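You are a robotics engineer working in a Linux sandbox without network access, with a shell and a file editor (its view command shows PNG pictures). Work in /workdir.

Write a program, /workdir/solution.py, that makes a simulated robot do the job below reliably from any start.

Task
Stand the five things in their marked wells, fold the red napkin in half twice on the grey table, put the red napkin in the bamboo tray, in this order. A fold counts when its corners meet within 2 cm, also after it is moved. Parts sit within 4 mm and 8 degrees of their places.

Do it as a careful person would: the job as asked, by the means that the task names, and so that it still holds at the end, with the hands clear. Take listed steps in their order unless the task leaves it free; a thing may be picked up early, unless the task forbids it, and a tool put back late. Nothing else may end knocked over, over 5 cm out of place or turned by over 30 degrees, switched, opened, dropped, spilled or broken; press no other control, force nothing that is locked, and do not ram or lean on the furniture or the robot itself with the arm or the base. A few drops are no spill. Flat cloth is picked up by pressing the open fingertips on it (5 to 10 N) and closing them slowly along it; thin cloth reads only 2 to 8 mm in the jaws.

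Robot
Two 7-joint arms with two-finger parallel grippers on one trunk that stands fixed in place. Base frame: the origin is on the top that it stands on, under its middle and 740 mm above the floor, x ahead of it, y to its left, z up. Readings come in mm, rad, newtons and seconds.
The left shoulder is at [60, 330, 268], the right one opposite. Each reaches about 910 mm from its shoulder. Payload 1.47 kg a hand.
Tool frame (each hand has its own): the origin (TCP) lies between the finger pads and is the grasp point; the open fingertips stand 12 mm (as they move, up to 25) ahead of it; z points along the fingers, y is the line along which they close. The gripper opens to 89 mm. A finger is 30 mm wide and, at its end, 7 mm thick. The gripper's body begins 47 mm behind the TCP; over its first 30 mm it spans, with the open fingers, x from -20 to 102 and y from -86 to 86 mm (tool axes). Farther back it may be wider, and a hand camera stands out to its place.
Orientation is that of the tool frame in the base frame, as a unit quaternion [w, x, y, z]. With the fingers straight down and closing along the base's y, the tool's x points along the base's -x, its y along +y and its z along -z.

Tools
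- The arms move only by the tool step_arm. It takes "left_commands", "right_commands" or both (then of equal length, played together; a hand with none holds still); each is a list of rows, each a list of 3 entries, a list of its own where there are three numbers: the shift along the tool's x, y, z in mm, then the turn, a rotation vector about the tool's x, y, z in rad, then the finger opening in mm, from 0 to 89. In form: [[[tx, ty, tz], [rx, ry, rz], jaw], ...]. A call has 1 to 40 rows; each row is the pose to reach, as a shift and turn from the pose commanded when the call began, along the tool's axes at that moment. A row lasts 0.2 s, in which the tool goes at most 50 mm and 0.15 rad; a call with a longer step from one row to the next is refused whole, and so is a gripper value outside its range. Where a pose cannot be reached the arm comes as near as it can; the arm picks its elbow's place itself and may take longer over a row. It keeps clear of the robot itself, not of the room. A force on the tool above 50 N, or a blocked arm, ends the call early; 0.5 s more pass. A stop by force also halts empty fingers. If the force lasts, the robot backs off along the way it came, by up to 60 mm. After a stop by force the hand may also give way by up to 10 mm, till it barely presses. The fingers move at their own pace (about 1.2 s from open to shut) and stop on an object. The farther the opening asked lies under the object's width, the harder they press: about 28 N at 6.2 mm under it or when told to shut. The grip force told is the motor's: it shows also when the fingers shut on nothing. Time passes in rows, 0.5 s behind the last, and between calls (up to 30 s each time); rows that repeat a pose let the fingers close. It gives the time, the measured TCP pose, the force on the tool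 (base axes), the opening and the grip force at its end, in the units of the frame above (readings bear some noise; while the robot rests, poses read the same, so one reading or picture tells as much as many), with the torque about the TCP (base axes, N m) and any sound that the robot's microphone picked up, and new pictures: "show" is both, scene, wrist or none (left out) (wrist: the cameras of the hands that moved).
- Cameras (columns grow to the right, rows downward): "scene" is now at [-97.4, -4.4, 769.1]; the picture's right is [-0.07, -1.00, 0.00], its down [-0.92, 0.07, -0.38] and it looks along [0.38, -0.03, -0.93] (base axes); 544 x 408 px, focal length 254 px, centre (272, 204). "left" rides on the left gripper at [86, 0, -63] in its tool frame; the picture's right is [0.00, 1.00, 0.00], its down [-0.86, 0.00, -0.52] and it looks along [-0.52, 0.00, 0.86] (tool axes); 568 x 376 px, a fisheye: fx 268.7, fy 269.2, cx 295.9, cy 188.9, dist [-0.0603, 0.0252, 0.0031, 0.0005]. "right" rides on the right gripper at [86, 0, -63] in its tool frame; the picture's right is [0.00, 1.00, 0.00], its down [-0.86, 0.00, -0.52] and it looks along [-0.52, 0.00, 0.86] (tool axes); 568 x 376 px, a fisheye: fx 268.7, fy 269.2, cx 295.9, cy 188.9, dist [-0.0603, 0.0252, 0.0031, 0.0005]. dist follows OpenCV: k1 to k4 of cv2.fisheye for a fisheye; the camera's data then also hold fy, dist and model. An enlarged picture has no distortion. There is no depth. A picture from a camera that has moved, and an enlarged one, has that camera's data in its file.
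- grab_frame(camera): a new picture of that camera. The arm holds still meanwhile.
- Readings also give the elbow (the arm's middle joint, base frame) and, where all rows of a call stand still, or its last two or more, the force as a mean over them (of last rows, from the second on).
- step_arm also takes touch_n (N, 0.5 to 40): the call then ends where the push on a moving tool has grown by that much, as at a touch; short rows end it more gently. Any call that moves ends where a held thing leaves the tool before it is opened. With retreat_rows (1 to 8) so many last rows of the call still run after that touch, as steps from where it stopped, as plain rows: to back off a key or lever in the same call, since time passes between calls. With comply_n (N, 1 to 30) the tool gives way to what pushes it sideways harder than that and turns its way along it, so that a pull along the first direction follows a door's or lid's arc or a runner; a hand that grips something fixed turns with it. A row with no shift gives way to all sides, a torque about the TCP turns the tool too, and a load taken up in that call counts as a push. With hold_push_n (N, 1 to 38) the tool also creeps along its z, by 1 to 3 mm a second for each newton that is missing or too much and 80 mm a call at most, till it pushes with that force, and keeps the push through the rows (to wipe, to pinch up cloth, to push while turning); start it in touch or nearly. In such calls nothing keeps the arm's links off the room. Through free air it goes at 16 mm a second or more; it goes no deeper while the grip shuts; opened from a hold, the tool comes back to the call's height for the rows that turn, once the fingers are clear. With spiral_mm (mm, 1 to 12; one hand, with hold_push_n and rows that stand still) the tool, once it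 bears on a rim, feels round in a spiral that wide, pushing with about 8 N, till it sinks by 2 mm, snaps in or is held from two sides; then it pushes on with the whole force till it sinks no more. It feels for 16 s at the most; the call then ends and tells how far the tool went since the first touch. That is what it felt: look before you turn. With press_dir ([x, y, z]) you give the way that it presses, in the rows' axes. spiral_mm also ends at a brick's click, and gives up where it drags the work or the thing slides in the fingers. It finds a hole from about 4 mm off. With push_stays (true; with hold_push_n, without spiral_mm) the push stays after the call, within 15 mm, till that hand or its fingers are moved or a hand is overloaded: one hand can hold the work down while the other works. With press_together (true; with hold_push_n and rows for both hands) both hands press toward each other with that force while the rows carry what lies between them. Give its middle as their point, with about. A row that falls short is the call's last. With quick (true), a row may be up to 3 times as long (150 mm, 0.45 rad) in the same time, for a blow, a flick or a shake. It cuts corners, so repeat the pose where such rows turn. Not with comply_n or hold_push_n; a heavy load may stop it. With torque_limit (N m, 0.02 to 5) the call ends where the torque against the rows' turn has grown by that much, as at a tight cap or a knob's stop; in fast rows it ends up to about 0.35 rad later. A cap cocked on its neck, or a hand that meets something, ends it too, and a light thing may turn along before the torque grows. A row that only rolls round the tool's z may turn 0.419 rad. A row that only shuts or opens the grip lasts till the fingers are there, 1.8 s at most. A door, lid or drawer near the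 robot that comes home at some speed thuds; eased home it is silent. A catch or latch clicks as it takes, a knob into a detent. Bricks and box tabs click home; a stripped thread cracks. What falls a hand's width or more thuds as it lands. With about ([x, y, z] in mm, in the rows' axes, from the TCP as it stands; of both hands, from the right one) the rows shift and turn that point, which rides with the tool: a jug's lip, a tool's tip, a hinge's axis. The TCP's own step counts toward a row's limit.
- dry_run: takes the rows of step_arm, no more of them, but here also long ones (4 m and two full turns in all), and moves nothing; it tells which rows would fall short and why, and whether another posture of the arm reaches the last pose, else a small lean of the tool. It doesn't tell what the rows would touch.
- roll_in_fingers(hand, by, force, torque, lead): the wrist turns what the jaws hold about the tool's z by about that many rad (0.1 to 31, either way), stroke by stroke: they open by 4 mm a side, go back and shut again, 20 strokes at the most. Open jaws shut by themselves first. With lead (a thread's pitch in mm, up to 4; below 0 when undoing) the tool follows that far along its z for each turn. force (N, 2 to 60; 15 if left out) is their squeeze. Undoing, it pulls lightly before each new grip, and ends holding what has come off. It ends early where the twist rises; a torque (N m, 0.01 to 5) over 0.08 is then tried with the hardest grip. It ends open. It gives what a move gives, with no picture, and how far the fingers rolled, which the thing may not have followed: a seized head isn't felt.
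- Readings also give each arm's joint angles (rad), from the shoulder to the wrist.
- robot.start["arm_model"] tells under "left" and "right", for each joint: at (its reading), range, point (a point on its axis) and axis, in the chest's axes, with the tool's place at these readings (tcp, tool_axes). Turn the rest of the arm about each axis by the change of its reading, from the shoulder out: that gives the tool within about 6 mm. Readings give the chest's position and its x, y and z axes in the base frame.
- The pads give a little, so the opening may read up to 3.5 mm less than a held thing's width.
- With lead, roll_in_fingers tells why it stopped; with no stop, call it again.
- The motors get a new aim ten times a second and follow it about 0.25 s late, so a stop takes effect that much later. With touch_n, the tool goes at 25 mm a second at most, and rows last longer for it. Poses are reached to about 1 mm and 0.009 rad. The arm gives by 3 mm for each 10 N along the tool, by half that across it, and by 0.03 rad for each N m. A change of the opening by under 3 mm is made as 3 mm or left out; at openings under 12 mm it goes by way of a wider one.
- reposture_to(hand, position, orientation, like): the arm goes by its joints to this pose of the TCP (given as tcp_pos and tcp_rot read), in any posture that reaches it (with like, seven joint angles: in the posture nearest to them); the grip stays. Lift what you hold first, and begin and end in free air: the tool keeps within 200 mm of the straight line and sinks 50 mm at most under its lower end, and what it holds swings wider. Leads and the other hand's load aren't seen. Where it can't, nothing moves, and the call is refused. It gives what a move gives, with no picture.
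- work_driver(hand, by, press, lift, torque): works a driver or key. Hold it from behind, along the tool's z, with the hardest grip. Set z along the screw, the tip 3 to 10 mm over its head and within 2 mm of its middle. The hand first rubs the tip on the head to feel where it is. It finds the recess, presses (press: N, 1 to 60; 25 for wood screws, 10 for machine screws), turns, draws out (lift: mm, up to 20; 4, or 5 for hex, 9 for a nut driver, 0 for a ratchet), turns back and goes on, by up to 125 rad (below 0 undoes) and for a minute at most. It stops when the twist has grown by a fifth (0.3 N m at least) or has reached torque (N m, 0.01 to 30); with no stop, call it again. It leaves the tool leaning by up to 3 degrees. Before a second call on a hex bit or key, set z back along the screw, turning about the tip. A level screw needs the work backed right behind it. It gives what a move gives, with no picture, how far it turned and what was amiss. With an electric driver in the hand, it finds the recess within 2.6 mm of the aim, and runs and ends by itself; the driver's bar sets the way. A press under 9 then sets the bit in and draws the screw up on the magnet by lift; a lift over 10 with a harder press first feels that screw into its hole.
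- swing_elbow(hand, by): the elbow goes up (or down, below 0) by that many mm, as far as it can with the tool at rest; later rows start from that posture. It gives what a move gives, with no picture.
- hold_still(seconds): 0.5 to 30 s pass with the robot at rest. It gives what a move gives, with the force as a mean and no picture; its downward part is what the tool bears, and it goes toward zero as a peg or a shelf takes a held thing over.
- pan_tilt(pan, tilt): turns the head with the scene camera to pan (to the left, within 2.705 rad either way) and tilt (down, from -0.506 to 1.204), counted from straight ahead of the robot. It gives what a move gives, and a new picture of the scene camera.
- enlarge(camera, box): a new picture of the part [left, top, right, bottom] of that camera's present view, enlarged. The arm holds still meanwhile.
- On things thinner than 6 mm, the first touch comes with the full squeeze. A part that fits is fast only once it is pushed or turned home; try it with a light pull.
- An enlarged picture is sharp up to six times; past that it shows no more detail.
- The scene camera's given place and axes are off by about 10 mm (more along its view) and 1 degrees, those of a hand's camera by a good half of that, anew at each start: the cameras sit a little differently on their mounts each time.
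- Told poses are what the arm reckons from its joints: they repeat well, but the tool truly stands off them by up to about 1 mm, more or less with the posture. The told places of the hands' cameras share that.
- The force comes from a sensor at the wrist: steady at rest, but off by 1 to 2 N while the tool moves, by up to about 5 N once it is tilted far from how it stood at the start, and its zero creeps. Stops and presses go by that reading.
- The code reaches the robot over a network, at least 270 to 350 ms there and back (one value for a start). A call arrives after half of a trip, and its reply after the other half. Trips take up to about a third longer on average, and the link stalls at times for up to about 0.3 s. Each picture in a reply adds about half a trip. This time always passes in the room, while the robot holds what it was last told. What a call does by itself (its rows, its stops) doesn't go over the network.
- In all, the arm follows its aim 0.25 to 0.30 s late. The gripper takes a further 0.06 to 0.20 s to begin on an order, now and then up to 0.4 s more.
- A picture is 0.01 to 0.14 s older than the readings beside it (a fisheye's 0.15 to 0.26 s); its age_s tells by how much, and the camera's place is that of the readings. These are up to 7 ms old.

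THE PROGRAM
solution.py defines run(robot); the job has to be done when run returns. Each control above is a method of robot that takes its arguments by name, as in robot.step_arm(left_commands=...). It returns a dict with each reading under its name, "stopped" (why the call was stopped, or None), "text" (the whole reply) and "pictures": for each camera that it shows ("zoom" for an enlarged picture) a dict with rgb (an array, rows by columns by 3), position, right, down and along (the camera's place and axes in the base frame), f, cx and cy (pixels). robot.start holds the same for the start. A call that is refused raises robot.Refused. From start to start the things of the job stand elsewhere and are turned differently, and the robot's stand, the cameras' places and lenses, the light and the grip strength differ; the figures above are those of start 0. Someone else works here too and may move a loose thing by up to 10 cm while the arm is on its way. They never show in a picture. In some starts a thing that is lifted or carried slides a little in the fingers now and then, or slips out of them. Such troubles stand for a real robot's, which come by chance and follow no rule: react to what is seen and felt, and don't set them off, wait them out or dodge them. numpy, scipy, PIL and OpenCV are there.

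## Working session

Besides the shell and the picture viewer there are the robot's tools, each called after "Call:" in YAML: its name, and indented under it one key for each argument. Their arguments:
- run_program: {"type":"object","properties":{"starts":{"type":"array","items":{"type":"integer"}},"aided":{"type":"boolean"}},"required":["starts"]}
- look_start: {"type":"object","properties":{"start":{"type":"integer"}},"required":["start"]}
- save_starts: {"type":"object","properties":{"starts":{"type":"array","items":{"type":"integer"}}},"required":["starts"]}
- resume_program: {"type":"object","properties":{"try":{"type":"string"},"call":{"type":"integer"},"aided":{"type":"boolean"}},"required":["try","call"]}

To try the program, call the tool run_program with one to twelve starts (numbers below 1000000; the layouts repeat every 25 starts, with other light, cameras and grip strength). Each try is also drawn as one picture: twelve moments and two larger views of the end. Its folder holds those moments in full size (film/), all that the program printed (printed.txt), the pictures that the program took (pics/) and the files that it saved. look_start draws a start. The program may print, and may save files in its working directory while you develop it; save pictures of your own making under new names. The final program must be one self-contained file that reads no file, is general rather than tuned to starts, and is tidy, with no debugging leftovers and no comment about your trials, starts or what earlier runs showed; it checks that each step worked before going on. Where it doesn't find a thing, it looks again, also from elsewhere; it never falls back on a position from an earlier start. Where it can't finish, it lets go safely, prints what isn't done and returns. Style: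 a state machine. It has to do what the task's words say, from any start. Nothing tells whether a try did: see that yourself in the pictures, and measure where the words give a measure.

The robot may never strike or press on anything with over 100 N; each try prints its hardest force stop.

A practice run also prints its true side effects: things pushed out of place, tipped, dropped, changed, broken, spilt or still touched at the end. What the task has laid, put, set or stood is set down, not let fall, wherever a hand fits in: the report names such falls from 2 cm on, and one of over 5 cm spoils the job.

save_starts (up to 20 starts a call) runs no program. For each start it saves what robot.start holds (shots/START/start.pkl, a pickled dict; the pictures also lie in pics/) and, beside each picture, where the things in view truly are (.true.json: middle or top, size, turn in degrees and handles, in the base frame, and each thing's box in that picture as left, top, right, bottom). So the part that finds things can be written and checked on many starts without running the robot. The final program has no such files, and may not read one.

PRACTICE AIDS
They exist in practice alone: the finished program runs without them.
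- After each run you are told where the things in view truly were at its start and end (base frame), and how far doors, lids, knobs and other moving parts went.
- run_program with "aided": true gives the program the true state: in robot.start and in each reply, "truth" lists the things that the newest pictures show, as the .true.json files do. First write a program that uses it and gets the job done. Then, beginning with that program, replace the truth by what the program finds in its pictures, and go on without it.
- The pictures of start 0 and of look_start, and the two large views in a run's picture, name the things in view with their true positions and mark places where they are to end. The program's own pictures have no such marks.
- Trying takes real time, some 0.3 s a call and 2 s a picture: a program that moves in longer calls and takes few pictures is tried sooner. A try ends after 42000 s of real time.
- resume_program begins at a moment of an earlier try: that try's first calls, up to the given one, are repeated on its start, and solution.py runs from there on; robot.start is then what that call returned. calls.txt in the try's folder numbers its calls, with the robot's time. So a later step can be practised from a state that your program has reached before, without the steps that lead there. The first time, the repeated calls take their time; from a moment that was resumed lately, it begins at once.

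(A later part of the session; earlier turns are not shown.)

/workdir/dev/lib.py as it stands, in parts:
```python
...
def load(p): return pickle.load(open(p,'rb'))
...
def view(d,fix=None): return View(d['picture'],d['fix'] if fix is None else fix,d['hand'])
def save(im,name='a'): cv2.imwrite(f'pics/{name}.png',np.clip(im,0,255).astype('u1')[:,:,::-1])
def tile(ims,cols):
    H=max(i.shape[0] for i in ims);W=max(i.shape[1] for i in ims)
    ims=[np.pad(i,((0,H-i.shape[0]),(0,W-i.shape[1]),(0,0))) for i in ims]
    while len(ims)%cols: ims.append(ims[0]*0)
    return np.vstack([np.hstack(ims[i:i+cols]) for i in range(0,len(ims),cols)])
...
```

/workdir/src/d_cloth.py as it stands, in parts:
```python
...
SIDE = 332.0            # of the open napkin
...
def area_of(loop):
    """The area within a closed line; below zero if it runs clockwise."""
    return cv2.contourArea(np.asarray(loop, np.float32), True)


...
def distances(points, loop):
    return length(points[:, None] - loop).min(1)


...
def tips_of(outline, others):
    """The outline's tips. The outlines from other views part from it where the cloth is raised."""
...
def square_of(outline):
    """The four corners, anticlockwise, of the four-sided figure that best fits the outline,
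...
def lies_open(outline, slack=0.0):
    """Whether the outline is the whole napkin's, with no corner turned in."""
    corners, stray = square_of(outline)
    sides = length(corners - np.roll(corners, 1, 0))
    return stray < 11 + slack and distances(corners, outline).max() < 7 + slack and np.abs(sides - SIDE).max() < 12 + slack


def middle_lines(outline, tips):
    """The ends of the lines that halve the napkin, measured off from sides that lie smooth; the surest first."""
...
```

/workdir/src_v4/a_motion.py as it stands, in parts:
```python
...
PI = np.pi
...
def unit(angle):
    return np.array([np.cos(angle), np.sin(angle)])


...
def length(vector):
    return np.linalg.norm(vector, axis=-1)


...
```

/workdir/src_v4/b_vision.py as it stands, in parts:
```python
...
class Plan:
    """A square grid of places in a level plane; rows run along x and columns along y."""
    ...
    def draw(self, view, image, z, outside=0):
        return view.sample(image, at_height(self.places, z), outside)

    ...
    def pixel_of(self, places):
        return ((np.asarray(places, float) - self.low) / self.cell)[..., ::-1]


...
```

View /workdir/pics/a.png

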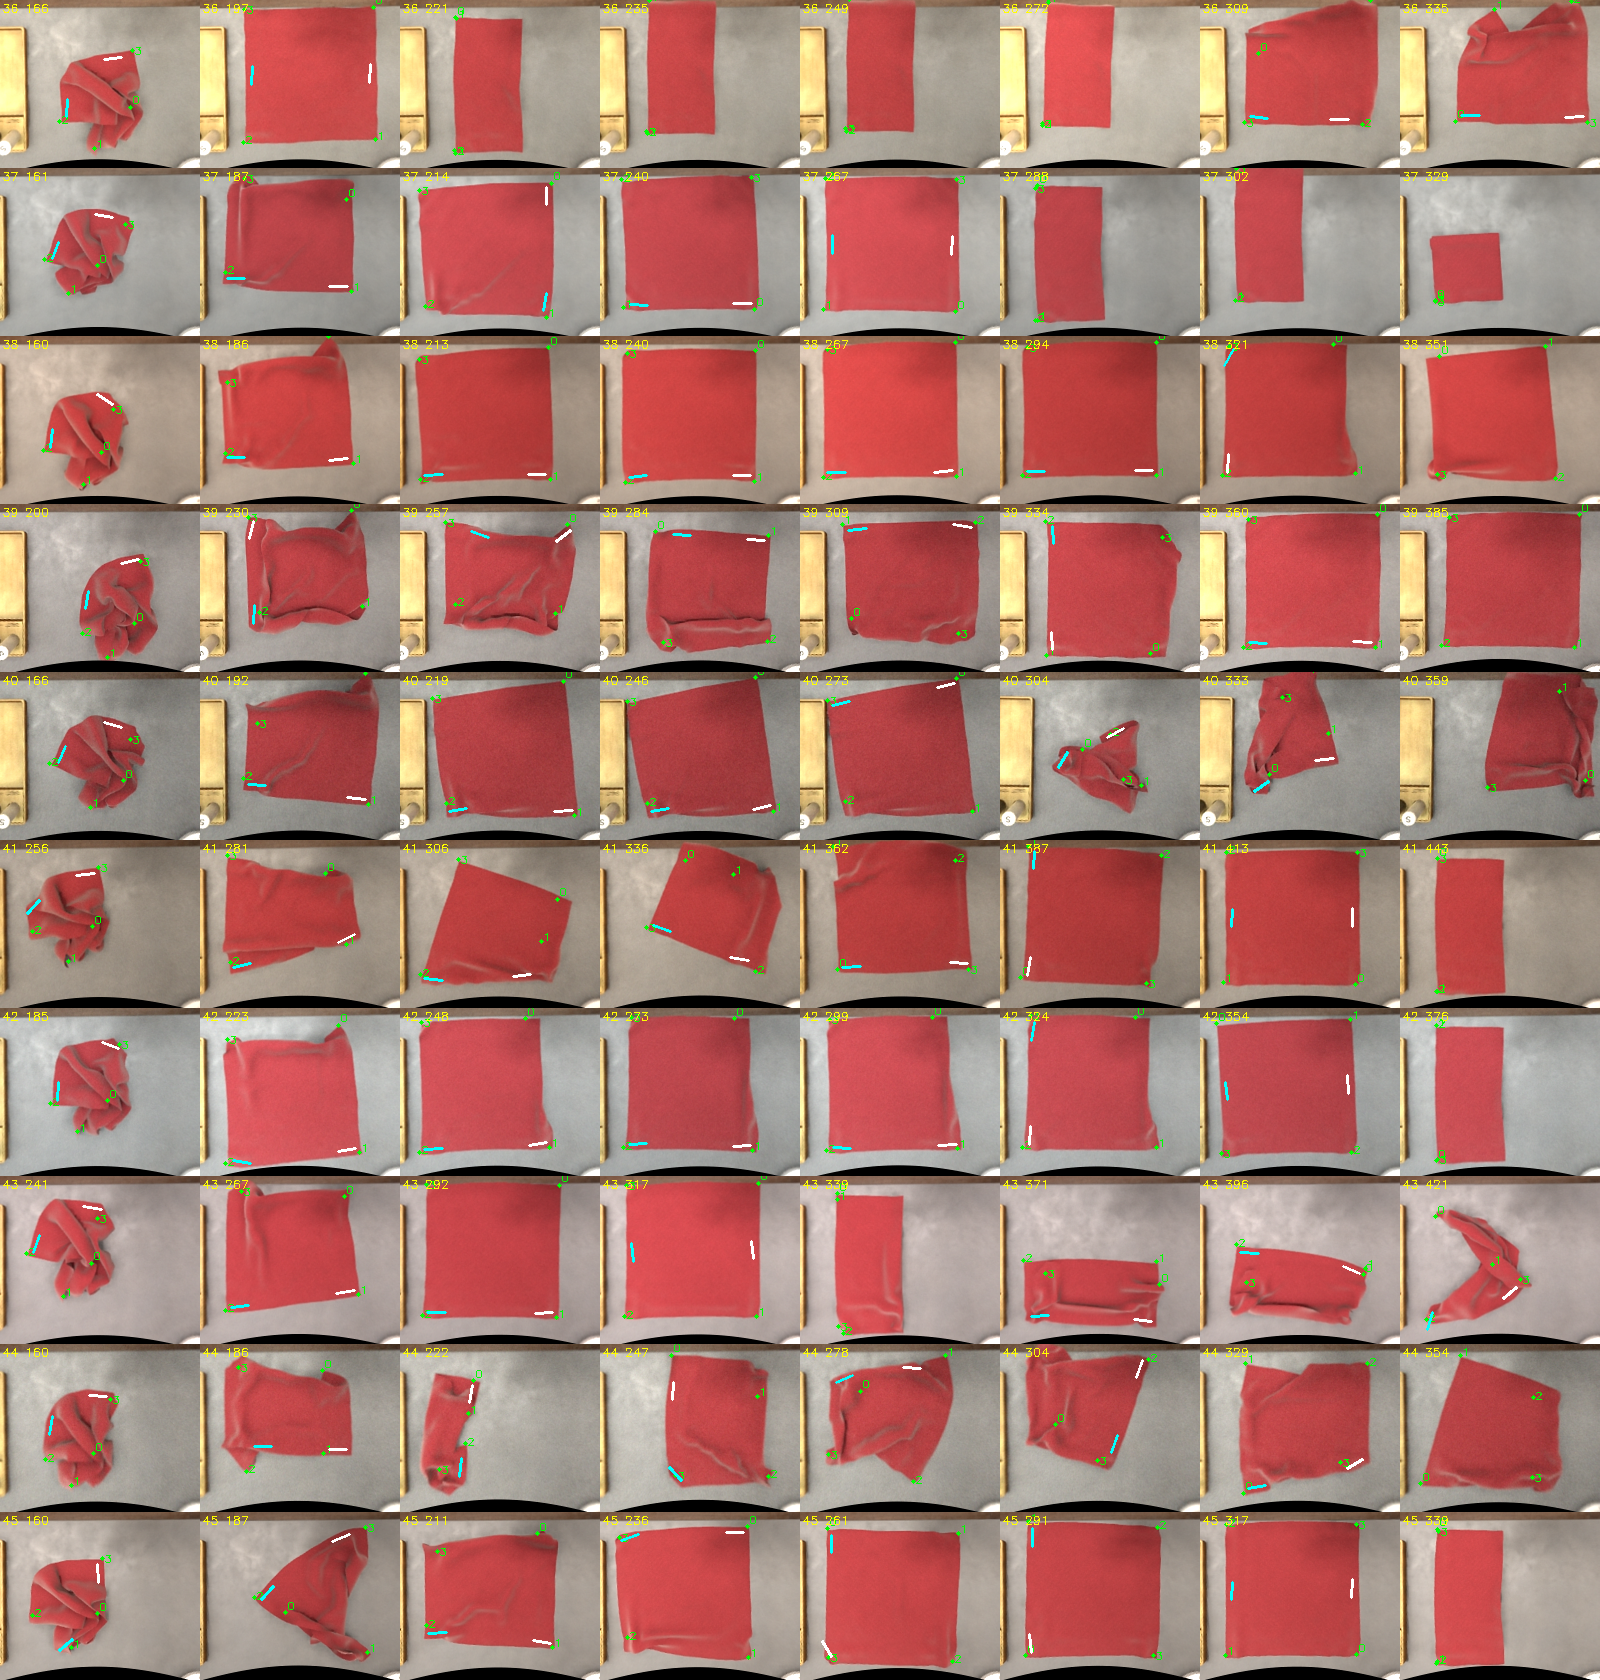

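```bash
cd /workdir && for s in 38 39 45 40; do echo == $s; grep "TRUE\|pinch \|pinched\|square" runs/060_start$s/log.txt | python3 -c "
import sys,re,numpy as np
for l in sys.stdin:
    if 'TRUE' in l:
        c=np.array(eval(l[l.index('[['):l.index(']]')+2]))
    elif 'square' in l:
        q=np.array(eval(l[l.index('[['):l.index(']]')+2])); d=np.linalg.norm(c[:,None,:2]-q,axis=-1).min(1)
        print('  off',d.round().astype(int),'z',c[:,2],l[l.index('sides'):l.index('front')])
    else: print(l.rstrip()[:150])
" | head -24; done
```

```text
== 38
  off [ 82  40 107  54] z [ 1 20  1  1] sides [109. 226. 223. 236.] stray 42.2 area 0.32 
   pinch y {'left': ([261.0, 29.0], -1.7, 'corner', 2, 36), 'right': ([359.0, -105.0], 5.7, 'corner', 3, 32)}
   pinched [2.4, 2.1]
  off [37  8 34 32] z [1 1 1 1] sides [239. 323. 315. 315.] stray 20.0 area 0.79 
   pinch edge {'left': ([213.0, 68.0], 0.0, 'corner', 2, 30), 'right': ([208.0, -189.0], 0.1, 'corner', 1, 37)}
   pinched [2.1, 2.4]
  off [ 4  8  6 16] z [ 1  1  4 10] sides [317. 327. 331. 336.] stray 11.4 area 0.97 
   pinch edge {'left': ([170.0, 74.0], 0.1, 'corner', 2, 34), 'right': ([172.0, -185.0], 0.0, 'corner', 1, 36)}
   pinched [2.4, 2.1]
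  off [ 2  6  7 16] z [ 1  1  7 10] sides [333. 324. 335. 330.] stray 11.4 area 0.99 
   pinch edge {'left': ([166.0, 63.0], 0.1, 'corner', 2, 35), 'right': ([170.0, -197.0], -0.0, 'corner', 1, 35)}
   pinched [2.1, 2.1]
  off [ 5  3  1 16] z [ 2  1  2 10] sides [334. 335. 339. 333.] stray 11.1 area 1.02 
   pinch edge {'left': ([176.0, 67.0], 0.0, 'corner', 2, 34), 'right': ([178.0, -201.0], 0.1, 'corner', 1, 35)}
   pinched [2.4, 2.1]
  off [ 4  1  4 16] z [ 1  2  3 10] sides [334. 334. 335. 333.] stray 11.9 area 1.01 
   pinch edge {'left': ([178.0, 68.0], 0.0, 'corner', 2, 34), 'right': ([181.0, -202.0], 0.0, 'corner', 1, 35)}
   pinched [2.4, 2.4]
  off [21  6  4 14] z [ 1  1  3 10] sides [337. 327. 332. 291.] stray 10.7 area 0.93 
   pinch edge {'left': ([464.0, 85.0], 4.2, 'corner', 3, 27), 'right': ([199.0, 87.0], -1.6, 'corner', 2, 32)}
   pinched [2.1, 2.1]
  off [28  3 11 13] z [ 1  3  3 11] sides [295. 317. 342. 295.] stray 12.5 area 0.88 
== 39
  off [75 36 81 39] z [ 1 23  1  1] sides [221. 159. 243. 188.] stray 27.7 area 0.35 
   pinch y {'left': ([278.0, -60.0], -1.7, 'corner', 2, 85), 'right': ([374.0, -168.0], 6.5, 'corner', 3, 26)}
   pinched [2.0, 2.0]
  off [40 30 59 17] z [1 8 3 9] sides [274. 296. 239. 296.] stray 28.8 area 0.68 
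   pinch y {'left': ([241.0, 23.0], -1.6, 'corner', 2, 16), 'right': ([453.0, 28.0], 4.5, 'corner', 3, 31)}
   pinched [2.4, 2.4]
  off [39 53 58  9] z [1 4 1 9] sides [280. 254. 336. 247.] stray 24.8 area 0.69 
   pinch y {'left': ([441.0, -42.0], -3.5, 'corner', 3, 90), 'right': ([438.0, -251.0], 3.8, 'corner', 0, 31)}
   pinched [2.7, 2.0]
  off [16  1  8 49] z [1 1 1 1] sides [304. 275. 294. 308.] stray 31.2 area 0.78 
   pinch y {'left': ([440.0, -48.0], -3.2, 'corner', 0, 67), 'right': ([427.0, -232.0], 6.2, 'corner', 1, 34)}
   pinched [2.4, 2.4]
  off [48  2 11 49] z [1 1 1 1] sides [282. 320. 309. 340.] stray 19.7 area 0.88 
   pinch y {'left': ([454.0, 14.0], -3.0, 'corner', 1, 40), 'right': ([463.0, -249.0], 6.1, 'corner', 2, 32)}
   pinched [2.4, 2.0]
  off [43  3  6 51] z [1 1 1 1] sides [300. 331. 327. 336.] stray 32.0 area 0.94 
   pinch edge {'left': ([440.0, 25.0], -1.5, 'corner', 2, 39), 'right': ([175.0, 28.0], -1.5, 'corner', 1, 38)}
   pinched [2.4, 2.4]
  off [ 6  9  5 12] z [ 6  1  1 12] sides [333. 336. 335. 328.] stray 10.6 area 1.01 
   pinch edge {'left': ([170.0, 13.0], 3.1, 'corner', 2, 38), 'right': ([172.0, -249.0], 3.1, 'corner', 1, 33)}
   pinched [2.4, 2.4]
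  off [ 6 10  6 13] z [ 6  2  1 12] sides [335. 337. 334. 331.] stray 11.0 area 1.01 
== 45
  off [ 57  37 115   9] z [ 1 21  1  3] sides [230. 120. 200. 221.] stray 40.9 area 0.31 
   pinch y {'left': ([185.0, -7.0], 0.7, 'corner', 1, 16), 'right': ([364.0, -88.0], -1.5, 'corner', 3, 39)}
   pinched [2.0, 2.3]
  off [75 48 15 18] z [1 4 1 2] sides [ 97. 285. 360. 249.] stray 39.5 area 0.46 
   pinch y {'left': ([316.0, -11.0], -2.3, 'corner', 2, 35), 'right': ([453.0, -195.0], 6.7, 'corner', 3, 66)}
   pinched [2.3, 2.0]
  off [49  6 34 38] z [1 1 1 1] sides [321. 297. 333. 237.] stray 19.0 area 0.79 
   pinch edge {'left': ([216.0, 64.0], 3.2, 'corner', 2, 33), 'right': ([193.0, -197.0], 3.0, 'corner', 1, 29)}
   pinched [3.6, 2.3]
  off [ 5 11 30 18] z [ 1  2  1 12] sides [293. 323. 341. 338.] stray 15.1 area 0.94 
   pinch y {'left': ([454.0, 83.0], -2.8, 'corner', 3, 28), 'right': ([466.0, -180.0], 6.3, 'corner', 0, 34)}
   pinched [2.3, 2.3]
  off [ 0  4 14 17] z [1 1 1 8] sides [325. 335. 333. 336.] stray 9.6 area 1.0 
   pinch edge {'left': ([437.0, 78.0], 4.7, 'corner', 0, 41), 'right': ([174.0, 90.0], -1.0, 'corner', 3, 21)}
   pinched [2.3, 2.0]
  off [ 3  4  8 11] z [ 1  1  1 10] sides [333. 325. 334. 339.] stray 8.7 area 1.0 
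   pinch edge {'left': ([454.0, 77.0], 4.7, 'corner', 1, 40), 'right': ([189.0, 81.0], -1.5, 'corner', 0, 33)}
   pinched [2.3, 2.3]
  off [7 2 6 9] z [ 1  2  1 11] sides [335. 336. 335. 331.] stray 8.9 area 1.01 
   pinch half {'left': ([320.0, 78.0], -1.6, 'corner', 1, 162), 'right': ([326.0, -223.0], -1.6, 'corner', 3, 161)}
   pinched [2.0, 2.0]
  off [6 6 9 9] z [ 1  1  2 12] sides [339. 168. 335. 166.] stray 8.1 area 0.51 
  off [5 4 9 7] z [-8  1  2 11] sides [337. 167. 334. 166.] stray 5.2 area 0.51 
  off [4 4 8 7] z [-10   1   2  10] sides [337. 167. 331. 167.] stray 5.5 area 0.51 
== 40
  off [92 53 35 57] z [ 1 16  1  1] sides [231. 204. 160. 187.] stray 38.1 area 0.33 
   pinch y {'left': ([312.0, 2.0], -2.0, 'corner', 2, 39), 'right': ([386.0, -126.0], 6.0, 'corner', 3, 56)}
   pinched [2.1, 2.5]
  off [36  7 34 52] z [0 1 1 3] sides [320. 321. 335. 217.] stray 18.4 area 0.78 
   pinch edge {'left': ([235.0, 15.0], -0.1, 'corner', 2, 38), 'right': ([201.0, -234.0], -0.1, 'corner', 1, 34)}
   pinched [3.2, 2.1]
  off [ 5  9 29  5] z [1 1 1 1] sides [292. 330. 345. 339.] stray 7.3 area 0.96 
   pinch edge {'left': ([173.0, 12.0], 0.2, 'corner', 2, 33), 'right': ([170.0, -251.0], 0.1, 'corner', 1, 30)}
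   pinched [2.9, 2.1]
  off [ 6  9 32  9] z [1 1 1 1] sides [289. 326. 345. 340.] stray 8.4 area 0.95 
   pinch edge {'left': ([172.0, 7.0], 3.3, 'corner', 2, 35), 'right': ([179.0, -248.0], 0.2, 'corner', 1, 29)}
   pinched [3.6, 2.1]
  off [ 6  7 34  6] z [1 3 1 1] sides [291. 331. 345. 339.] stray 6.3 area 0.96 
   pinch y {'left': ([438.0, 56.0], -2.9, 'corner', 3, 35), 'right': ([484.0, -207.0], 6.5, 'corner', 0, 33)}
   pinched [51.1, 2.5]
  off [109  86  73 107] z [11 39  1 41] sides [281. 261.  12. 261.] stray 29.5 area 0.26 
   pinch y {'left': ([298.0, -1.0], -2.1, 'corner', 0, 54), 'right': ([365.0, -131.0], 6.8, 'corner', 2, 13)}
   pinched [4.0, 2.1]
  off [86 70  4 65] z [25  2 11 29] sides [299. 258. 235. 124.] stray 26.3 area 0.43 
   pinch y {'left': ([231.0, 3.0], 3.8, 'corner', 0, 36), 'right': ([298.0, -154.0], 0.1, 'corner', 1, 68)}
   pinched [2.9, 2.5]
  off [29 97  6 16] z [ 28   8 -32  18] sides [274. 276. 229. 307.] stray 18.6 area 0.66 
```

```bash
cd /workdir && cat dev/t20.py dev/t22.py dev/lib.py; ls pics/*.pkl; ls runs | tail -60 | tr '\n' ' '
```

```text
exec(open('dev/lib.py').read())
import os
def surveys(run):
    V=[d for d in views_of(run) if d['tag']=='survey_napkin']; out=[]
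    for a,b,c in zip(V,V[1:],V[2:]):
        if all(length(d['hand'][0]-L[:3])<9 for d,L in zip((a,b,c),LOOKOUTS)): out.append((a,b,c))
    return out
if __name__=='__main__':
    data=[]
    for r in sys.argv[2:]:
      for d in sorted(glob.glob(f'runs/{r}*')):
        run=os.path.basename(d)
        for k,tri in enumerate(surveys(run)):
            o=[napkin_outline(view(x)) for x in tri]
            if any(x is None for x in o): continue
            t=[t for t in tri[1]['truth'] or [] if t['name']=='red napkin']
            data.append(dict(run=run,k=k,n=tri[1]['n'],outlines=o,true=np.array(t[0]['own_corners']) if t else None,view=tri[1]))
    pickle.dump(data,open(sys.argv[1],'wb')); print(len(data))
# offline: which spread is planned for each surveyed state
exec(open('dev/lib.py').read())
class Fake:
    start=S0; Refused=RuntimeError
ims=[]; P=Plan((110,-330),(530,130),2.0)
for d in load(sys.argv[1]):
    if not eval(sys.argv[2]): continue
    s=int(d['run'].split('start')[1]); job=Job(Fake()); job.front=500.6; job.tray=np.array([300.5,things(s)['bamboo tray']['centre'][1] if 'bamboo tray' in things(s) else 270,0.])
    a,o,b=d['outlines']; job.outline=o; job.tips=tips_of(o,(a,b)); job.areas=[area_of(o)]; t0=time.time()
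    if lies_open(o): plan=next((w for e in middle_lines(o,job.tips) for w in job.safe_ways(halvings(e,job.free_limit()-205))),None); what='fold'
    else: plan=next(job.ways_to_spread(),None); what='one' if plan and len(plan.pinches)==1 else 'none' if not plan else ('edge' if plan.course.way==PI else 'y')+('F' if any(1 for _,*p in smooth_sides(o,job.tips) for q in side_spreadings(*p,job.front,job.free_limit()) if q.widest==plan.widest) else 'R')
    v=view(d['view']); im=np.ascontiguousarray(np.clip(P.draw(v,v.rgb,1.0)[::-1,::-1]*1.25,0,255)); px=lambda p:tuple(int(a) for a in (np.array(im.shape[1::-1])-1-P.pixel_of(p[:2])))
    if plan:
        for h,p in plan.pinches.items():
            for sg in (-1,1):
                c=p[:2]+sg*25*unit(p[3]+PI/2); cv2.line(im,px(c-15*unit(p[3])),px(c+15*unit(p[3])),(0,255,255) if h=='left' else (0,0,255),2)
        print(d['run'][-2:],d['k'],what,'way',round(plan.course.way,1),[round(p[3]%(2*PI),1) for p in plan.pinches.values()],[round(x[0]) for x in smooth_sides(o,job.tips)],'apart',round(plan.apart),round(plan.widest),f'{time.time()-t0:.1f}s')
    for c in d['true']: cv2.circle(im,px(c),2,(0,255,0),-1)
    cv2.putText(im,f"{d['run'][-2:]} {d['k']} {what}",(2,12),0,0.4,(255,255,0),1); ims.append(im)
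save(tile(ims,7))
import pickle,json,time,glob,sys
for f in sorted(glob.glob('src/*.py')): exec(open(f).read())
np.set_printoptions(precision=2, suppress=True, linewidth=170)
def load(p): return pickle.load(open(p,'rb'))
def things(s):
    th={}
    for c in ['scene','left','right']:
        for t in json.load(open(f'shots/{s%25}/pics/000_{c}.true.json'))['things']: th.setdefault(t['name'],t)
    return th
def view(d,fix=None): return View(d['picture'],d['fix'] if fix is None else fix,d['hand'])
def save(im,name='a'): cv2.imwrite(f'pics/{name}.png',np.clip(im,0,255).astype('u1')[:,:,::-1])
def tile(ims,cols):
    H=max(i.shape[0] for i in ims);W=max(i.shape[1] for i in ims)
    ims=[np.pad(i,((0,H-i.shape[0]),(0,W-i.shape[1]),(0,0))) for i in ims]
    while len(ims)%cols: ims.append(ims[0]*0)
    return np.vstack([np.hstack(ims[i:i+cols]) for i in range(0,len(ims),cols)])
S0=load('shots/0/start.pkl'); ARMS={h:Arm(S0['arm_model'][h],np.array(S0['chest position'])) for h in HANDS}

def views_of(run):
    V=[d for f in sorted(glob.glob(f'runs/{run}/views*.pkl')) for d in load(f)]
    for d in V:
        if d['picture']['rgb'].ndim<3: d['picture']['rgb']=cv2.imdecode(d['picture']['rgb'],1)
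    return V
pics/labels.pkl
pics/surv041.pkl
pics/surv057.pkl
pics/surv058.pkl
042_start0 043_start0 044_start0 045_start0 046_start0 047_start0 048_start0 049_start0 050_start0 051_start0 052_start0 053_start0 054_start0 055_start0 056_start25 056_start26 056_start27 056_start28 056_start29 056_start30 056_start31 056_start32 056_start33 056_start34 057_start1 057_start11 057_start13 057_start2 057_start3 057_start4 057_start5 057_start6 057_start7 057_start8 058_start0 058_start10 058_start12 058_start13 058_start14 058_start15 058_start16 058_start17 058_start19 058_start20 058_start23 058_start9 059_start5 060_start35 060_start36 060_start37 060_start38 060_start39 060_start40 060_start41 060_start42 060_start43 060_start44 060_start45 060_start46 061_start37 
```

```bash
cd /workdir && python3 dev/t20.py pics/surv060.pkl 060 061 && cat > dev/t40.py <<'E'
# first heaps: tips, trust, and what followed
exec(open('dev/lib.py').read())
import re
D=[d for f in ('057','058','060') for d in load(f'pics/surv{f}.pkl')]
ims=[]; P=Plan((150,-250),(440,100),1.3)
for d in D:
    if d['k']: continue
    a,o,b=d['outlines']; tips=tips_of(o,(a,b)); c=d['true']
    nxt=[e for e in D if e['run']==d['run'] and e['k']==1]
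    pin=[l for l in open(f"runs/{d['run']}/log.txt") if l.startswith('   pinch ')]
    ps=eval(pin[0][pin[0].index('{'):]) if pin else {}
    print(d['run'][:3],d['run'].split('start')[1], ' '.join(f"c{length(c[:,:2]-t.place).argmin()}:{length(c[:,:2]-t.place).min():.0f}/{t.trust:.2f}" for t in sorted(tips,key=lambda t:-t.trust)[:3]),'|',[p[3:] for p in ps.values()],'->',round(area_of(nxt[0]['outlines'][1])/SIDE**2,2) if nxt else None)
    v=view(d['view']); im=np.ascontiguousarray(np.clip(P.draw(v,v.rgb,1.0)[::-1,::-1]*1.25,0,255)); px=lambda p:tuple(int(a) for a in (np.array(im.shape[1::-1])-1-P.pixel_of(p[:2])))
    for i,q in enumerate(c): cv2.circle(im,px(q),2,(0,255,0),-1); cv2.putText(im,str(i),px(q),0,0.45,(0,255,0),1)
    for h,p in ps.items():
        q=np.array(p[0]); u=22*unit(p[1]+PI/2); cv2.line(im,px(q-u),px(q+u),(0,255,255) if h=='left' else (255,255,255),2)
    cv2.putText(im,d['run'][:3]+' '+d['run'].split('start')[1],(2,12),0,0.45,(255,255,0),1); ims.append(im)
save(tile(ims,6))
E
python3 dev/t40.py
```

```text
102
057 1 c2:3/0.55 c3:16/0.25 c2:142/0.14 | [(2, 32), (3, 59)] -> 0.82
057 11 c2:4/0.77 c3:0/0.66 c2:150/0.16 | [(2, 34), (3, 46)] -> 0.9
057 13 c2:6/0.76 c1:52/0.17 c3:45/0.16 | [(2, 35), (3, 17)] -> 0.77
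057 2 c2:7/0.45 c3:15/0.21 c2:122/0.11 | [(2, 54), (3, 55)] -> 0.81
057 3 c2:2/0.71 c3:28/0.19 c3:28/0.17 | [(2, 32), (3, 88)] -> 0.61
057 4 c3:35/0.33 c0:71/0.15 c2:22/0.15 | [(2, 58), (3, 41)] -> 0.18
057 5 c2:4/0.62 c3:46/0.20 c3:51/0.19 | [(2, 37), (3, 34)] -> 0.81
057 6 c2:2/0.74 c3:15/0.25 c3:37/0.16 | [(2, 35), (3, 48)] -> 0.84
057 7 c2:2/0.73 c3:53/0.40 c2:125/0.19 | [(2, 36), (3, 33)] -> 0.81
057 8 c2:3/0.64 c2:109/0.17 c3:20/0.17 | [(2, 32), (3, 51)] -> 0.8
058 0 c2:2/0.58 c3:4/0.51 c2:104/0.24 | [(2, 39)] -> 0.26
058 10 c2:3/0.66 c3:17/0.24 c2:116/0.20 | [(2, 40)] -> 0.31
058 13 c2:5/0.80 c1:53/0.17 c3:45/0.16 | [(2, 41)] -> 0.38
058 14 c3:22/0.20 c2:8/0.13 c1:23/0.12 | [(3, 28)] -> 0.5
058 15 c2:5/0.78 c1:42/0.23 c3:33/0.17 | [(2, 40)] -> 0.44
058 16 c3:1/0.67 c2:67/0.37 c0:63/0.17 | [(3, 38)] -> 0.56
058 17 c2:3/0.82 c3:23/0.15 c3:21/0.15 | [(2, 39)] -> 0.51
058 19 c3:18/0.30 c2:4/0.27 c3:20/0.20 | [(2, 69), (3, 30)] -> 0.76
058 20 c3:2/0.55 c1:45/0.25 c2:16/0.18 | [(3, 35)] -> 0.48
058 23 c2:5/0.58 c3:1/0.53 c3:160/0.19 | [(2, 36), (3, 53)] -> 0.87
058 9 c2:5/0.60 c3:9/0.16 c0:59/0.15 | [(2, 39)] -> 0.36
060 36 c2:4/0.73 c3:1/0.51 c2:151/0.16 | [(2, 38), (3, 54)] -> 0.99
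060 37 c2:4/0.62 c3:18/0.21 c0:68/0.17 | [(2, 36), (3, 58)] -> 0.79
060 38 c2:3/0.87 c1:55/0.21 c3:45/0.18 | [(2, 36), (3, 32)] -> 0.79
060 39 c1:22/0.24 c3:22/0.20 c1:18/0.15 | [(2, 85), (3, 26)] -> 0.68
060 40 c2:5/0.81 c1:41/0.20 c3:34/0.16 | [(2, 39), (3, 56)] -> 0.78
060 41 c3:2/0.50 c2:65/0.33 c2:18/0.15 | [(2, 60), (3, 38)] -> 0.65
060 42 c2:6/0.64 c3:21/0.13 c3:21/0.12 | [(2, 37), (3, 23)] -> 0.91
060 43 c2:4/0.71 c3:50/0.37 c3:38/0.14 | [(2, 36), (3, 28)] -> 0.83
060 44 c3:19/0.25 c3:20/0.23 c2:1/0.20 | [(2, 86), (3, 32)] -> 0.62
060 45 c3:3/0.71 c1:47/0.24 c2:23/0.19 | [(1, 16), (3, 39)] -> 0.46
061 37 c1:156/0.77 c2:7/0.34 c3:35/0.11 | [(1, 139), (0, 140)] -> 0.38
```

View /workdir/pics/a.png

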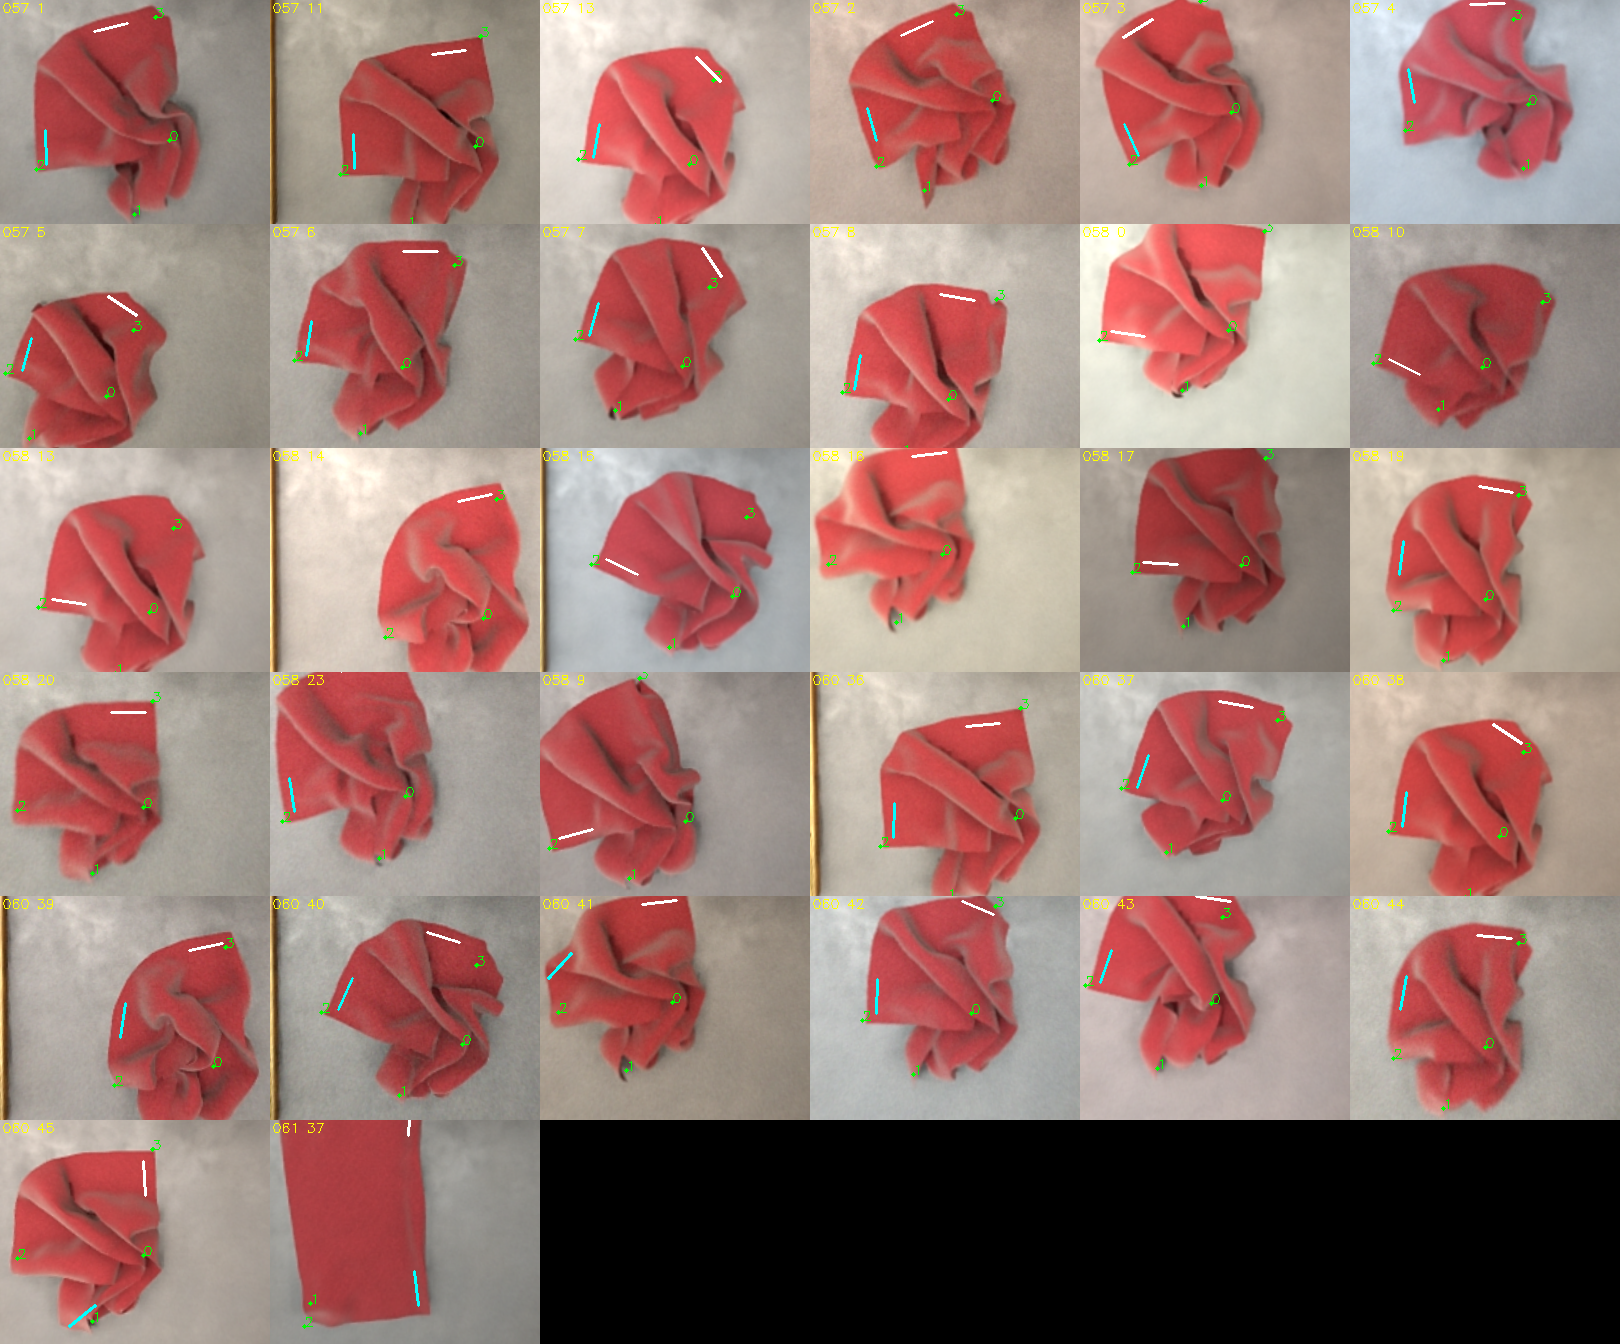

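```bash
cd /workdir && cat > dev/t41.py <<'E'
exec(open('dev/lib.py').read())
D=[d for f in ('057','058','060') for d in load(f'pics/surv{f}.pkl')]
runs=sorted({d['run'] for d in D},key=lambda r:(int(r.split('start')[1])%25,r))
for r in runs:
    s=''
    for d in D:
        if d['run']==r:
            a=area_of(d['outlines'][1])/SIDE**2
            s+=f" {a:.2f}"+(f"({','.join(str(int(z)) for z in d['true'][:,2])})" if a>0.88 or not d['k'] else '')
    print(int(r.split('start')[1])%25,r[:3],s)
E
python3 dev/t41.py
```

```text
0 058  0.32(1,17,1,3) 0.26 0.31 0.78 1.01(7,1,1,1)
1 057  0.37(1,22,1,1) 0.82 0.86 0.56 0.37 0.61
2 057  0.32(1,37,1,1) 0.81 0.87
3 057  0.33(1,10,1,1) 0.61 0.61 0.50 0.37 0.52
4 057  0.34(1,17,1,1) 0.18 0.18 0.18 0.18
5 057  0.29(1,30,1,1) 0.81 0.38 0.32 0.24 0.48
6 057  0.35(1,22,1,1) 0.84 0.42 0.29 0.34 0.71
7 057  0.32(1,20,1,1) 0.81 0.80 0.40 0.52 0.25
8 057  0.33(1,19,1,1) 0.80 0.39 0.43 0.66 0.77
9 058  0.37(5,19,1,1) 0.36 0.49 0.86 0.95(1,1,1,12) 1.01(1,1,1,11)
10 058  0.31(1,1,1,1) 0.31 0.34 0.33 0.32 0.34
11 057  0.34(1,30,1,4) 0.90(1,1,1,1) 0.46 0.26 0.46 0.51
11 060  0.34(1,30,1,4) 0.99(1,2,1,4) 0.46 0.83 0.77 1.01(1,1,1,3) 0.24 0.47 0.50 0.50
12 060  0.30(1,8,1,1) 0.79 0.96(1,1,2,1) 0.99(1,1,1,1) 1.00(1,1,1,1)
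12 061  0.52(-14,16,1,1) 0.38 0.72 0.84 0.83 0.25 0.39 0.28 0.32 0.37 0.71 0.64 0.79 0.78 0.70 0.82 0.94(7,13,1,9) 0.94(8,14,1,10) 0.94(8,14,1,10)
13 057  0.32(1,20,1,1) 0.77 0.69 0.70 0.83 0.99(1,3,1,1)
13 058  0.32(1,20,1,1) 0.38 0.74 0.88(1,1,4,1) 1.01(1,1,4,3) 1.01(1,2,4,3) 0.26
13 060  0.32(1,20,1,1) 0.79 0.97(1,1,4,10) 0.99(1,1,7,10) 1.02(2,1,2,10) 1.01(1,2,3,10) 0.93(1,1,3,10) 0.88(1,3,3,11)
14 058  0.35(1,23,1,1) 0.50 0.49 0.50 0.38 0.66
14 060  0.35(1,23,1,1) 0.68 0.69 0.78 0.88 0.94(1,1,1,1) 1.01(6,1,1,12) 1.01(6,2,1,12)
15 058  0.33(1,16,1,1) 0.44 0.51 0.23 0.27 0.32
15 060  0.33(1,16,1,1) 0.78 0.96(1,1,1,1) 0.95(1,1,1,1) 0.96(1,3,1,1) 0.26 0.43 0.66
16 058  0.31(1,23,1,4) 0.56 0.52 0.88 0.87 1.02(1,1,1,12) 0.47
16 060  0.31(1,23,1,4) 0.65 0.75 0.64 0.96(1,1,1,2) 1.01(1,1,1,2) 1.02(1,1,1,1) 0.24 0.35
17 058  0.32(1,29,1,1) 0.51 0.83 0.97(1,1,1,12) 1.00(1,1,1,9) 1.00(1,1,1,9)
17 060  0.32(1,29,1,1) 0.91(1,1,1,1) 0.91(1,1,1,5) 0.94(1,4,1,6) 0.94(1,3,1,6) 0.94(1,3,1,8) 1.01(1,5,1,8) 0.24 0.38
18 060  0.33(1,23,1,1) 0.83 1.02(6,1,1,1) 1.02(6,2,1,1) 0.52 0.48 0.47 0.31 0.71
19 058  0.32(1,23,1,1) 0.76 0.72 0.94(1,3,1,1) 0.94(1,4,3,1) 1.02(1,5,1,1) 0.26
19 060  0.32(1,23,1,1) 0.62 0.27 0.70 0.65 0.63 0.82 0.80
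20 058  0.31(1,21,1,3) 0.48 0.47 0.38 0.37 0.40
20 060  0.31(1,21,1,3) 0.46 0.79 0.94(1,2,1,12) 1.00(1,1,1,8) 1.00(1,1,1,10) 1.01(1,2,1,11) 0.27 0.22
23 058  0.39(9,15,1,1) 0.87 0.93(7,1,1,24) 1.01(2,1,4,22) 1.00(5,1,1,16) 1.00(5,1,1,5)
```

```bash
cd /workdir && grep "TRUE" runs/060_start45/log.txt | sed -n 8,14p; grep "TRUE" runs/060_start42/log.txt | sed -n 7,12p; grep -h "TRUE" runs/058_start16/log.txt | tail -3; cat > dev/t42.py <<'E'
exec(open('dev/lib.py').read())
D=[d for f in ('057','058','060') for d in load(f'pics/surv{f}.pkl')]
for d in D:
    o=d['outlines'][1]; a=area_of(o)/SIDE**2
    if a<0.92: continue
    c=d['true']; q,stray=square_of(o); sides=length(q-np.roll(q,1,0))
    ts=length(c[:,:2]-np.roll(c[:,:2],1,0)); tips=tips_of(o,d['outlines'][::2])
    print(d['run'][:3],d['run'].split('start')[1],d['k'],f'a {a:.2f} stray {stray:.1f} corner {distances(q,o).max():.1f} sides',(sides-SIDE).round().astype(int),'true sides',(ts-SIDE).round().astype(int),'diag',(length(c[:2,:2]-c[2:,:2])-SIDE*2**.5).round().astype(int),'z',c[:,2].astype(int),lies_open(o),len(middle_lines(o,tips)))
E
python3 dev/t42.py
```

```text
   TRUE [[475, 64, 1], [140, 66, 1], [143, 65, 2], [470, 62, 12]] 0.5 top 15.0 max 335.0
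   TRUE [[515, 66, -8], [182, 53, 1], [186, 50, 2], [513, 64, 11]] 0.52 top 12.0 max 333.0
   TRUE [[517, 68, -10], [185, 52, 1], [188, 49, 2], [517, 65, 10]] 0.51 top 12.0 max 333.0
   TRUE [[185, 58, 6], [177, 51, 1], [182, 49, 2], [176, 54, 1]] 0.26 top 15.0 max 12.0
   TRUE [[372, 78, 6], [363, 73, 1], [367, 70, 2], [362, 76, 1]] 0.27 top 9.0 max 11.0
   TRUE [[371, 77, 5], [360, 70, 1], [365, 68, 2], [360, 73, 1]] 0.27 top 9.0 max 14.0
   TRUE [[370, 74, 5], [359, 67, 1], [364, 65, 2], [358, 70, 1]] 0.26 top 9.0 max 14.0
   TRUE [[479, 117, 1], [489, -219, 5], [157, -222, 1], [155, 104, 8]] 0.98 top 8.0 max 468.0
   TRUE [[136, 67, 3], [473, 66, 7], [473, 66, 1], [138, 64, 1]] 0.51 top 15.0 max 337.0
   TRUE [[188, 70, 3], [526, 66, 1], [523, 65, -10], [189, 67, 1]] 0.5 top 12.0 max 338.0
   TRUE [[186, 72, 1], [182, 69, 1], [186, 68, 4], [186, 69, 1]] 0.26 top 13.0 max 5.0
   TRUE [[367, 81, 1], [363, 79, 2], [367, 77, 5], [366, 78, 1]] 0.26 top 8.0 max 6.0
   TRUE [[370, 84, 1], [367, 81, 1], [371, 80, 5], [369, 80, 1]] 0.25 top 8.0 max 6.0
   TRUE [[520, 67, -21], [517, 65, -20], [193, 71, 1], [201, 70, 14]] 0.5 top 17.0 max 328.0
   TRUE [[513, 68, -32], [512, 65, -30], [201, 76, 1], [210, 75, 14]] 0.47 top 17.0 max 314.0
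   TRUE [[513, 68, -32], [512, 65, -30], [201, 76, 1], [210, 75, 14]] 0.47 top 17.0 max 314.0
057 13 5 a 0.99 stray 36.2 corner 36.3 sides [  3 -14  -3  11] true sides [-61  -5   3 -54] diag [  0 -94] z [1 3 1 1] False 2
058 0 4 a 1.01 stray 4.2 corner 4.6 sides [ 3  1 -2  5] true sides [-5 -3  2 -2] diag [-6  0] z [7 1 1 1] True 1
058 13 4 a 1.01 stray 10.1 corner 10.1 sides [ 0  3  5 -1] true sides [-2 -1 -5 -4] diag [-4 -5] z [1 1 4 3] False 2
058 13 5 a 1.01 stray 6.4 corner 6.6 sides [0 3 4 0] true sides [-1 -4 -4 -3] diag [-6 -3] z [1 2 4 3] True 4
058 16 5 a 1.02 stray 6.5 corner 6.8 sides [ 2 -2  1 10] true sides [ 0 -8 -1 -6] diag [ -1 -10] z [ 1  1  1 12] True 4
058 17 3 a 0.97 stray 11.8 corner 12.1 sides [ -3   0 -15   3] true sides [-10 -11 -28 -22] diag [-28 -22] z [ 1  1  1 12] False 1
058 17 4 a 1.00 stray 9.3 corner 9.3 sides [ 4 -6  1  1] true sides [ -7  -4 -27 -14] diag [-32  -5] z [1 1 1 9] False 2
058 17 5 a 1.00 stray 10.8 corner 11.4 sides [ 1  5  1 -4] true sides [-10  -4  -2  -6] diag [ -4 -11] z [1 1 1 9] False 2
058 19 3 a 0.94 stray 20.8 corner 15.7 sides [  4 -41   2   1] true sides [-18   5 -54 -44] diag [-55 -26] z [1 3 1 1] False 0
058 19 4 a 0.94 stray 8.7 corner 7.1 sides [ -1   0   5 -43] true sides [ -3  -1  -2 -78] diag [-54  -8] z [1 4 3 1] False 0
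058 19 5 a 1.02 stray 6.6 corner 7.3 sides [ 4  7  3 -2] true sides [ 1 -4  6  1] diag [ 5 -2] z [1 5 1 1] False 1
058 23 2 a 0.93 stray 19.6 corner 8.9 sides [-16   4 -21 -11] true sides [-17  -7  -1 -37] diag [ -3 -42] z [ 7  1  1 24] False 1
058 23 3 a 1.01 stray 14.3 corner 14.3 sides [ 4  5 -3  4] true sides [-10   0  -4  -8] diag [  1 -17] z [ 2  1  4 22] False 1
058 23 4 a 1.00 stray 12.0 corner 12.3 sides [-10   2   7   2] true sides [-13   2   3 -18] diag [  1 -20] z [ 5  1  1 16] False 0
058 23 5 a 1.00 stray 19.7 corner 19.7 sides [-7 -8 10  8] true sides [-36   4   4 -13] diag [  2 -33] z [5 1 1 5] False 0
058 9 4 a 0.95 stray 27.5 corner 10.2 sides [ -2   0 -31   1] true sides [-11   5 -25  -5] diag [-10 -15] z [ 1  1  1 12] False 1
058 9 5 a 1.01 stray 6.3 corner 6.4 sides [-2  3  3  1] true sides [-4 -3 -3 -3] diag [-2 -7] z [ 1  1  1 11] True 4
060 36 1 a 0.99 stray 3.4 corner 3.4 sides [ 3 -3 -1 -4] true sides [-8  0 -1  1] diag [ 0 -6] z [1 2 1 4] True 2
060 36 5 a 1.01 stray 5.2 corner 5.5 sides [-2  3  4  0] true sides [ 0 -2  5  1] diag [ 6 -3] z [1 1 1 3] True 2
060 37 2 a 0.96 stray 9.0 corner 9.7 sides [-23 -17   7   8] true sides [ -1   3 -29 -43] diag [-30 -21] z [1 1 2 1] False 2
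060 37 3 a 0.99 stray 8.8 corner 9.0 sides [-8  0  5 -2] true sides [ -2  -4 -12  -9] diag [ -6 -13] z [1 1 1 1] False 3
060 37 4 a 1.00 stray 7.1 corner 7.2 sides [ 0  4 -2 -2] true sides [-2 -1 -4 -4] diag [-3 -5] z [1 1 1 1] False 4
060 38 2 a 0.97 stray 11.4 corner 11.6 sides [-15  -5  -1   4] true sides [ -9  -1  -8 -30] diag [ -9 -25] z [ 1  1  4 10] False 2
060 38 3 a 0.99 stray 11.4 corner 11.9 sides [ 1 -8  3 -2] true sides [-10  -5  -9  -9] diag [ -5 -18] z [ 1  1  7 10] False 4
060 38 4 a 1.02 stray 11.1 corner 11.6 sides [2 3 7 1] true sides [-10   3   1 -11] diag [  3 -15] z [ 2  1  2 10] False 2
060 38 5 a 1.01 stray 11.9 corner 11.9 sides [2 2 3 1] true sides [ -8   1   3 -13] diag [  2 -14] z [ 1  2  3 10] False 2
060 38 6 a 0.93 stray 10.7 corner 10.8 sides [  5  -5   0 -41] true sides [-72  -4   1 -10] diag [-41 -22] z [ 1  1  3 10] False 0
060 39 5 a 0.94 stray 32.0 corner 32.6 sides [-32  -1  -5   4] true sides [-40 -72   2 -36] diag [-47 -57] z [1 1 1 1] False 0
060 39 6 a 1.01 stray 10.6 corner 11.2 sides [ 1  4  3 -4] true sides [ -9   2  -3 -12] diag [  4 -20] z [ 6  1  1 12] False 2
060 39 7 a 1.01 stray 11.0 corner 11.4 sides [ 3  5  2 -1] true sides [ -8   0  -1 -13] diag [  4 -20] z [ 6  2  1 12] False 2
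060 40 2 a 0.96 stray 7.3 corner 7.6 sides [-40  -2  13   7] true sides [ -3   6 -11 -68] diag [-48  -9] z [1 1 1 1] False 2
060 40 3 a 0.95 stray 8.4 corner 9.0 sides [-43  -6  13   8] true sides [ -5   4 -18 -72] diag [-55 -14] z [1 1 1 1] False 2
060 40 4 a 0.96 stray 6.3 corner 6.7 sides [-41  -1  13   7] true sides [ -3   4 -13 -74] diag [-54 -11] z [1 3 1 1] False 2
060 41 4 a 0.96 stray 18.0 corner 18.1 sides [ -4   1 -13  -9] true sides [ -5 -24 -27 -58] diag [-68 -15] z [1 1 1 2] False 1
060 41 5 a 1.01 stray 9.8 corner 10.1 sides [-9  4  7  7] true sides [-18  -3   1 -10] diag [ -4 -18] z [1 1 1 2] False 0
060 41 6 a 1.02 stray 6.9 corner 7.4 sides [1 3 5 2] true sides [-3 -2 -6 -4] diag [-8 -3] z [1 1 1 1] False 4
060 42 3 a 0.94 stray 8.8 corner 9.1 sides [ -4   4 -39   0] true sides [-73   1  -8  -7] diag [-43 -19] z [1 4 1 6] False 0
060 42 4 a 0.94 stray 7.5 corner 7.6 sides [  2  -3   6 -40] true sides [-73   2  -5  -4] diag [-44 -14] z [1 3 1 6] False 1
060 42 5 a 0.94 stray 10.9 corner 7.5 sides [  7  -6   2 -41] true sides [-70  -5   2  -3] diag [-41 -15] z [1 3 1 8] False 1
060 42 6 a 1.01 stray 5.4 corner 5.4 sides [-5  2  3  4] true sides [-8  4  0 -6] diag [-2 -5] z [1 5 1 8] True 4
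060 43 2 a 1.02 stray 7.2 corner 7.3 sides [4 5 0 4] true sides [ 0  0  3 -4] diag [ 4 -5] z [6 1 1 1] False 4
060 43 3 a 1.02 stray 6.4 corner 6.7 sides [3 6 0 3] true sides [-2  1 -2 -3] diag [ 4 -8] z [6 2 1 1] True 4
060 45 3 a 0.94 stray 15.1 corner 15.7 sides [-39  -9   9   6] true sides [-10  -5 -24 -79] diag [-60 -27] z [ 1  2  1 12] False 2
060 45 4 a 1.00 stray 9.6 corner 10.2 sides [-7  3  1  4] true sides [-10  -3 -12 -22] diag [-13 -20] z [1 1 1 8] False 2
060 45 5 a 1.00 stray 8.7 corner 8.8 sides [ 1 -7  2  7] true sides [-11   2  -9 -12] diag [ -8 -13] z [ 1  1  1 10] False 4
060 45 6 a 1.01 stray 8.9 corner 9.4 sides [ 3  4  3 -1] true sides [-6 -3 -5 -6] diag [-9 -5] z [ 1  2  1 11] False 4
061 37 16 a 0.94 stray 22.1 corner 22.2 sides [ -9  -7 -14 -10] true sides [-13 -33 -28 -14] diag [ -2 -62] z [ 7 13  1  9] False 1
061 37 17 a 0.94 stray 22.7 corner 23.2 sides [ -7 -11  -9  -8] true sides [-15 -31 -26 -12] diag [ -3 -59] z [ 8 14  1 10] False 0
061 37 18 a 0.94 stray 21.7 corner 22.4 sides [ -7 -10 -10 -10] true sides [-13 -32 -29 -13] diag [ -6 -57] z [ 8 14  1 10] False 2
```

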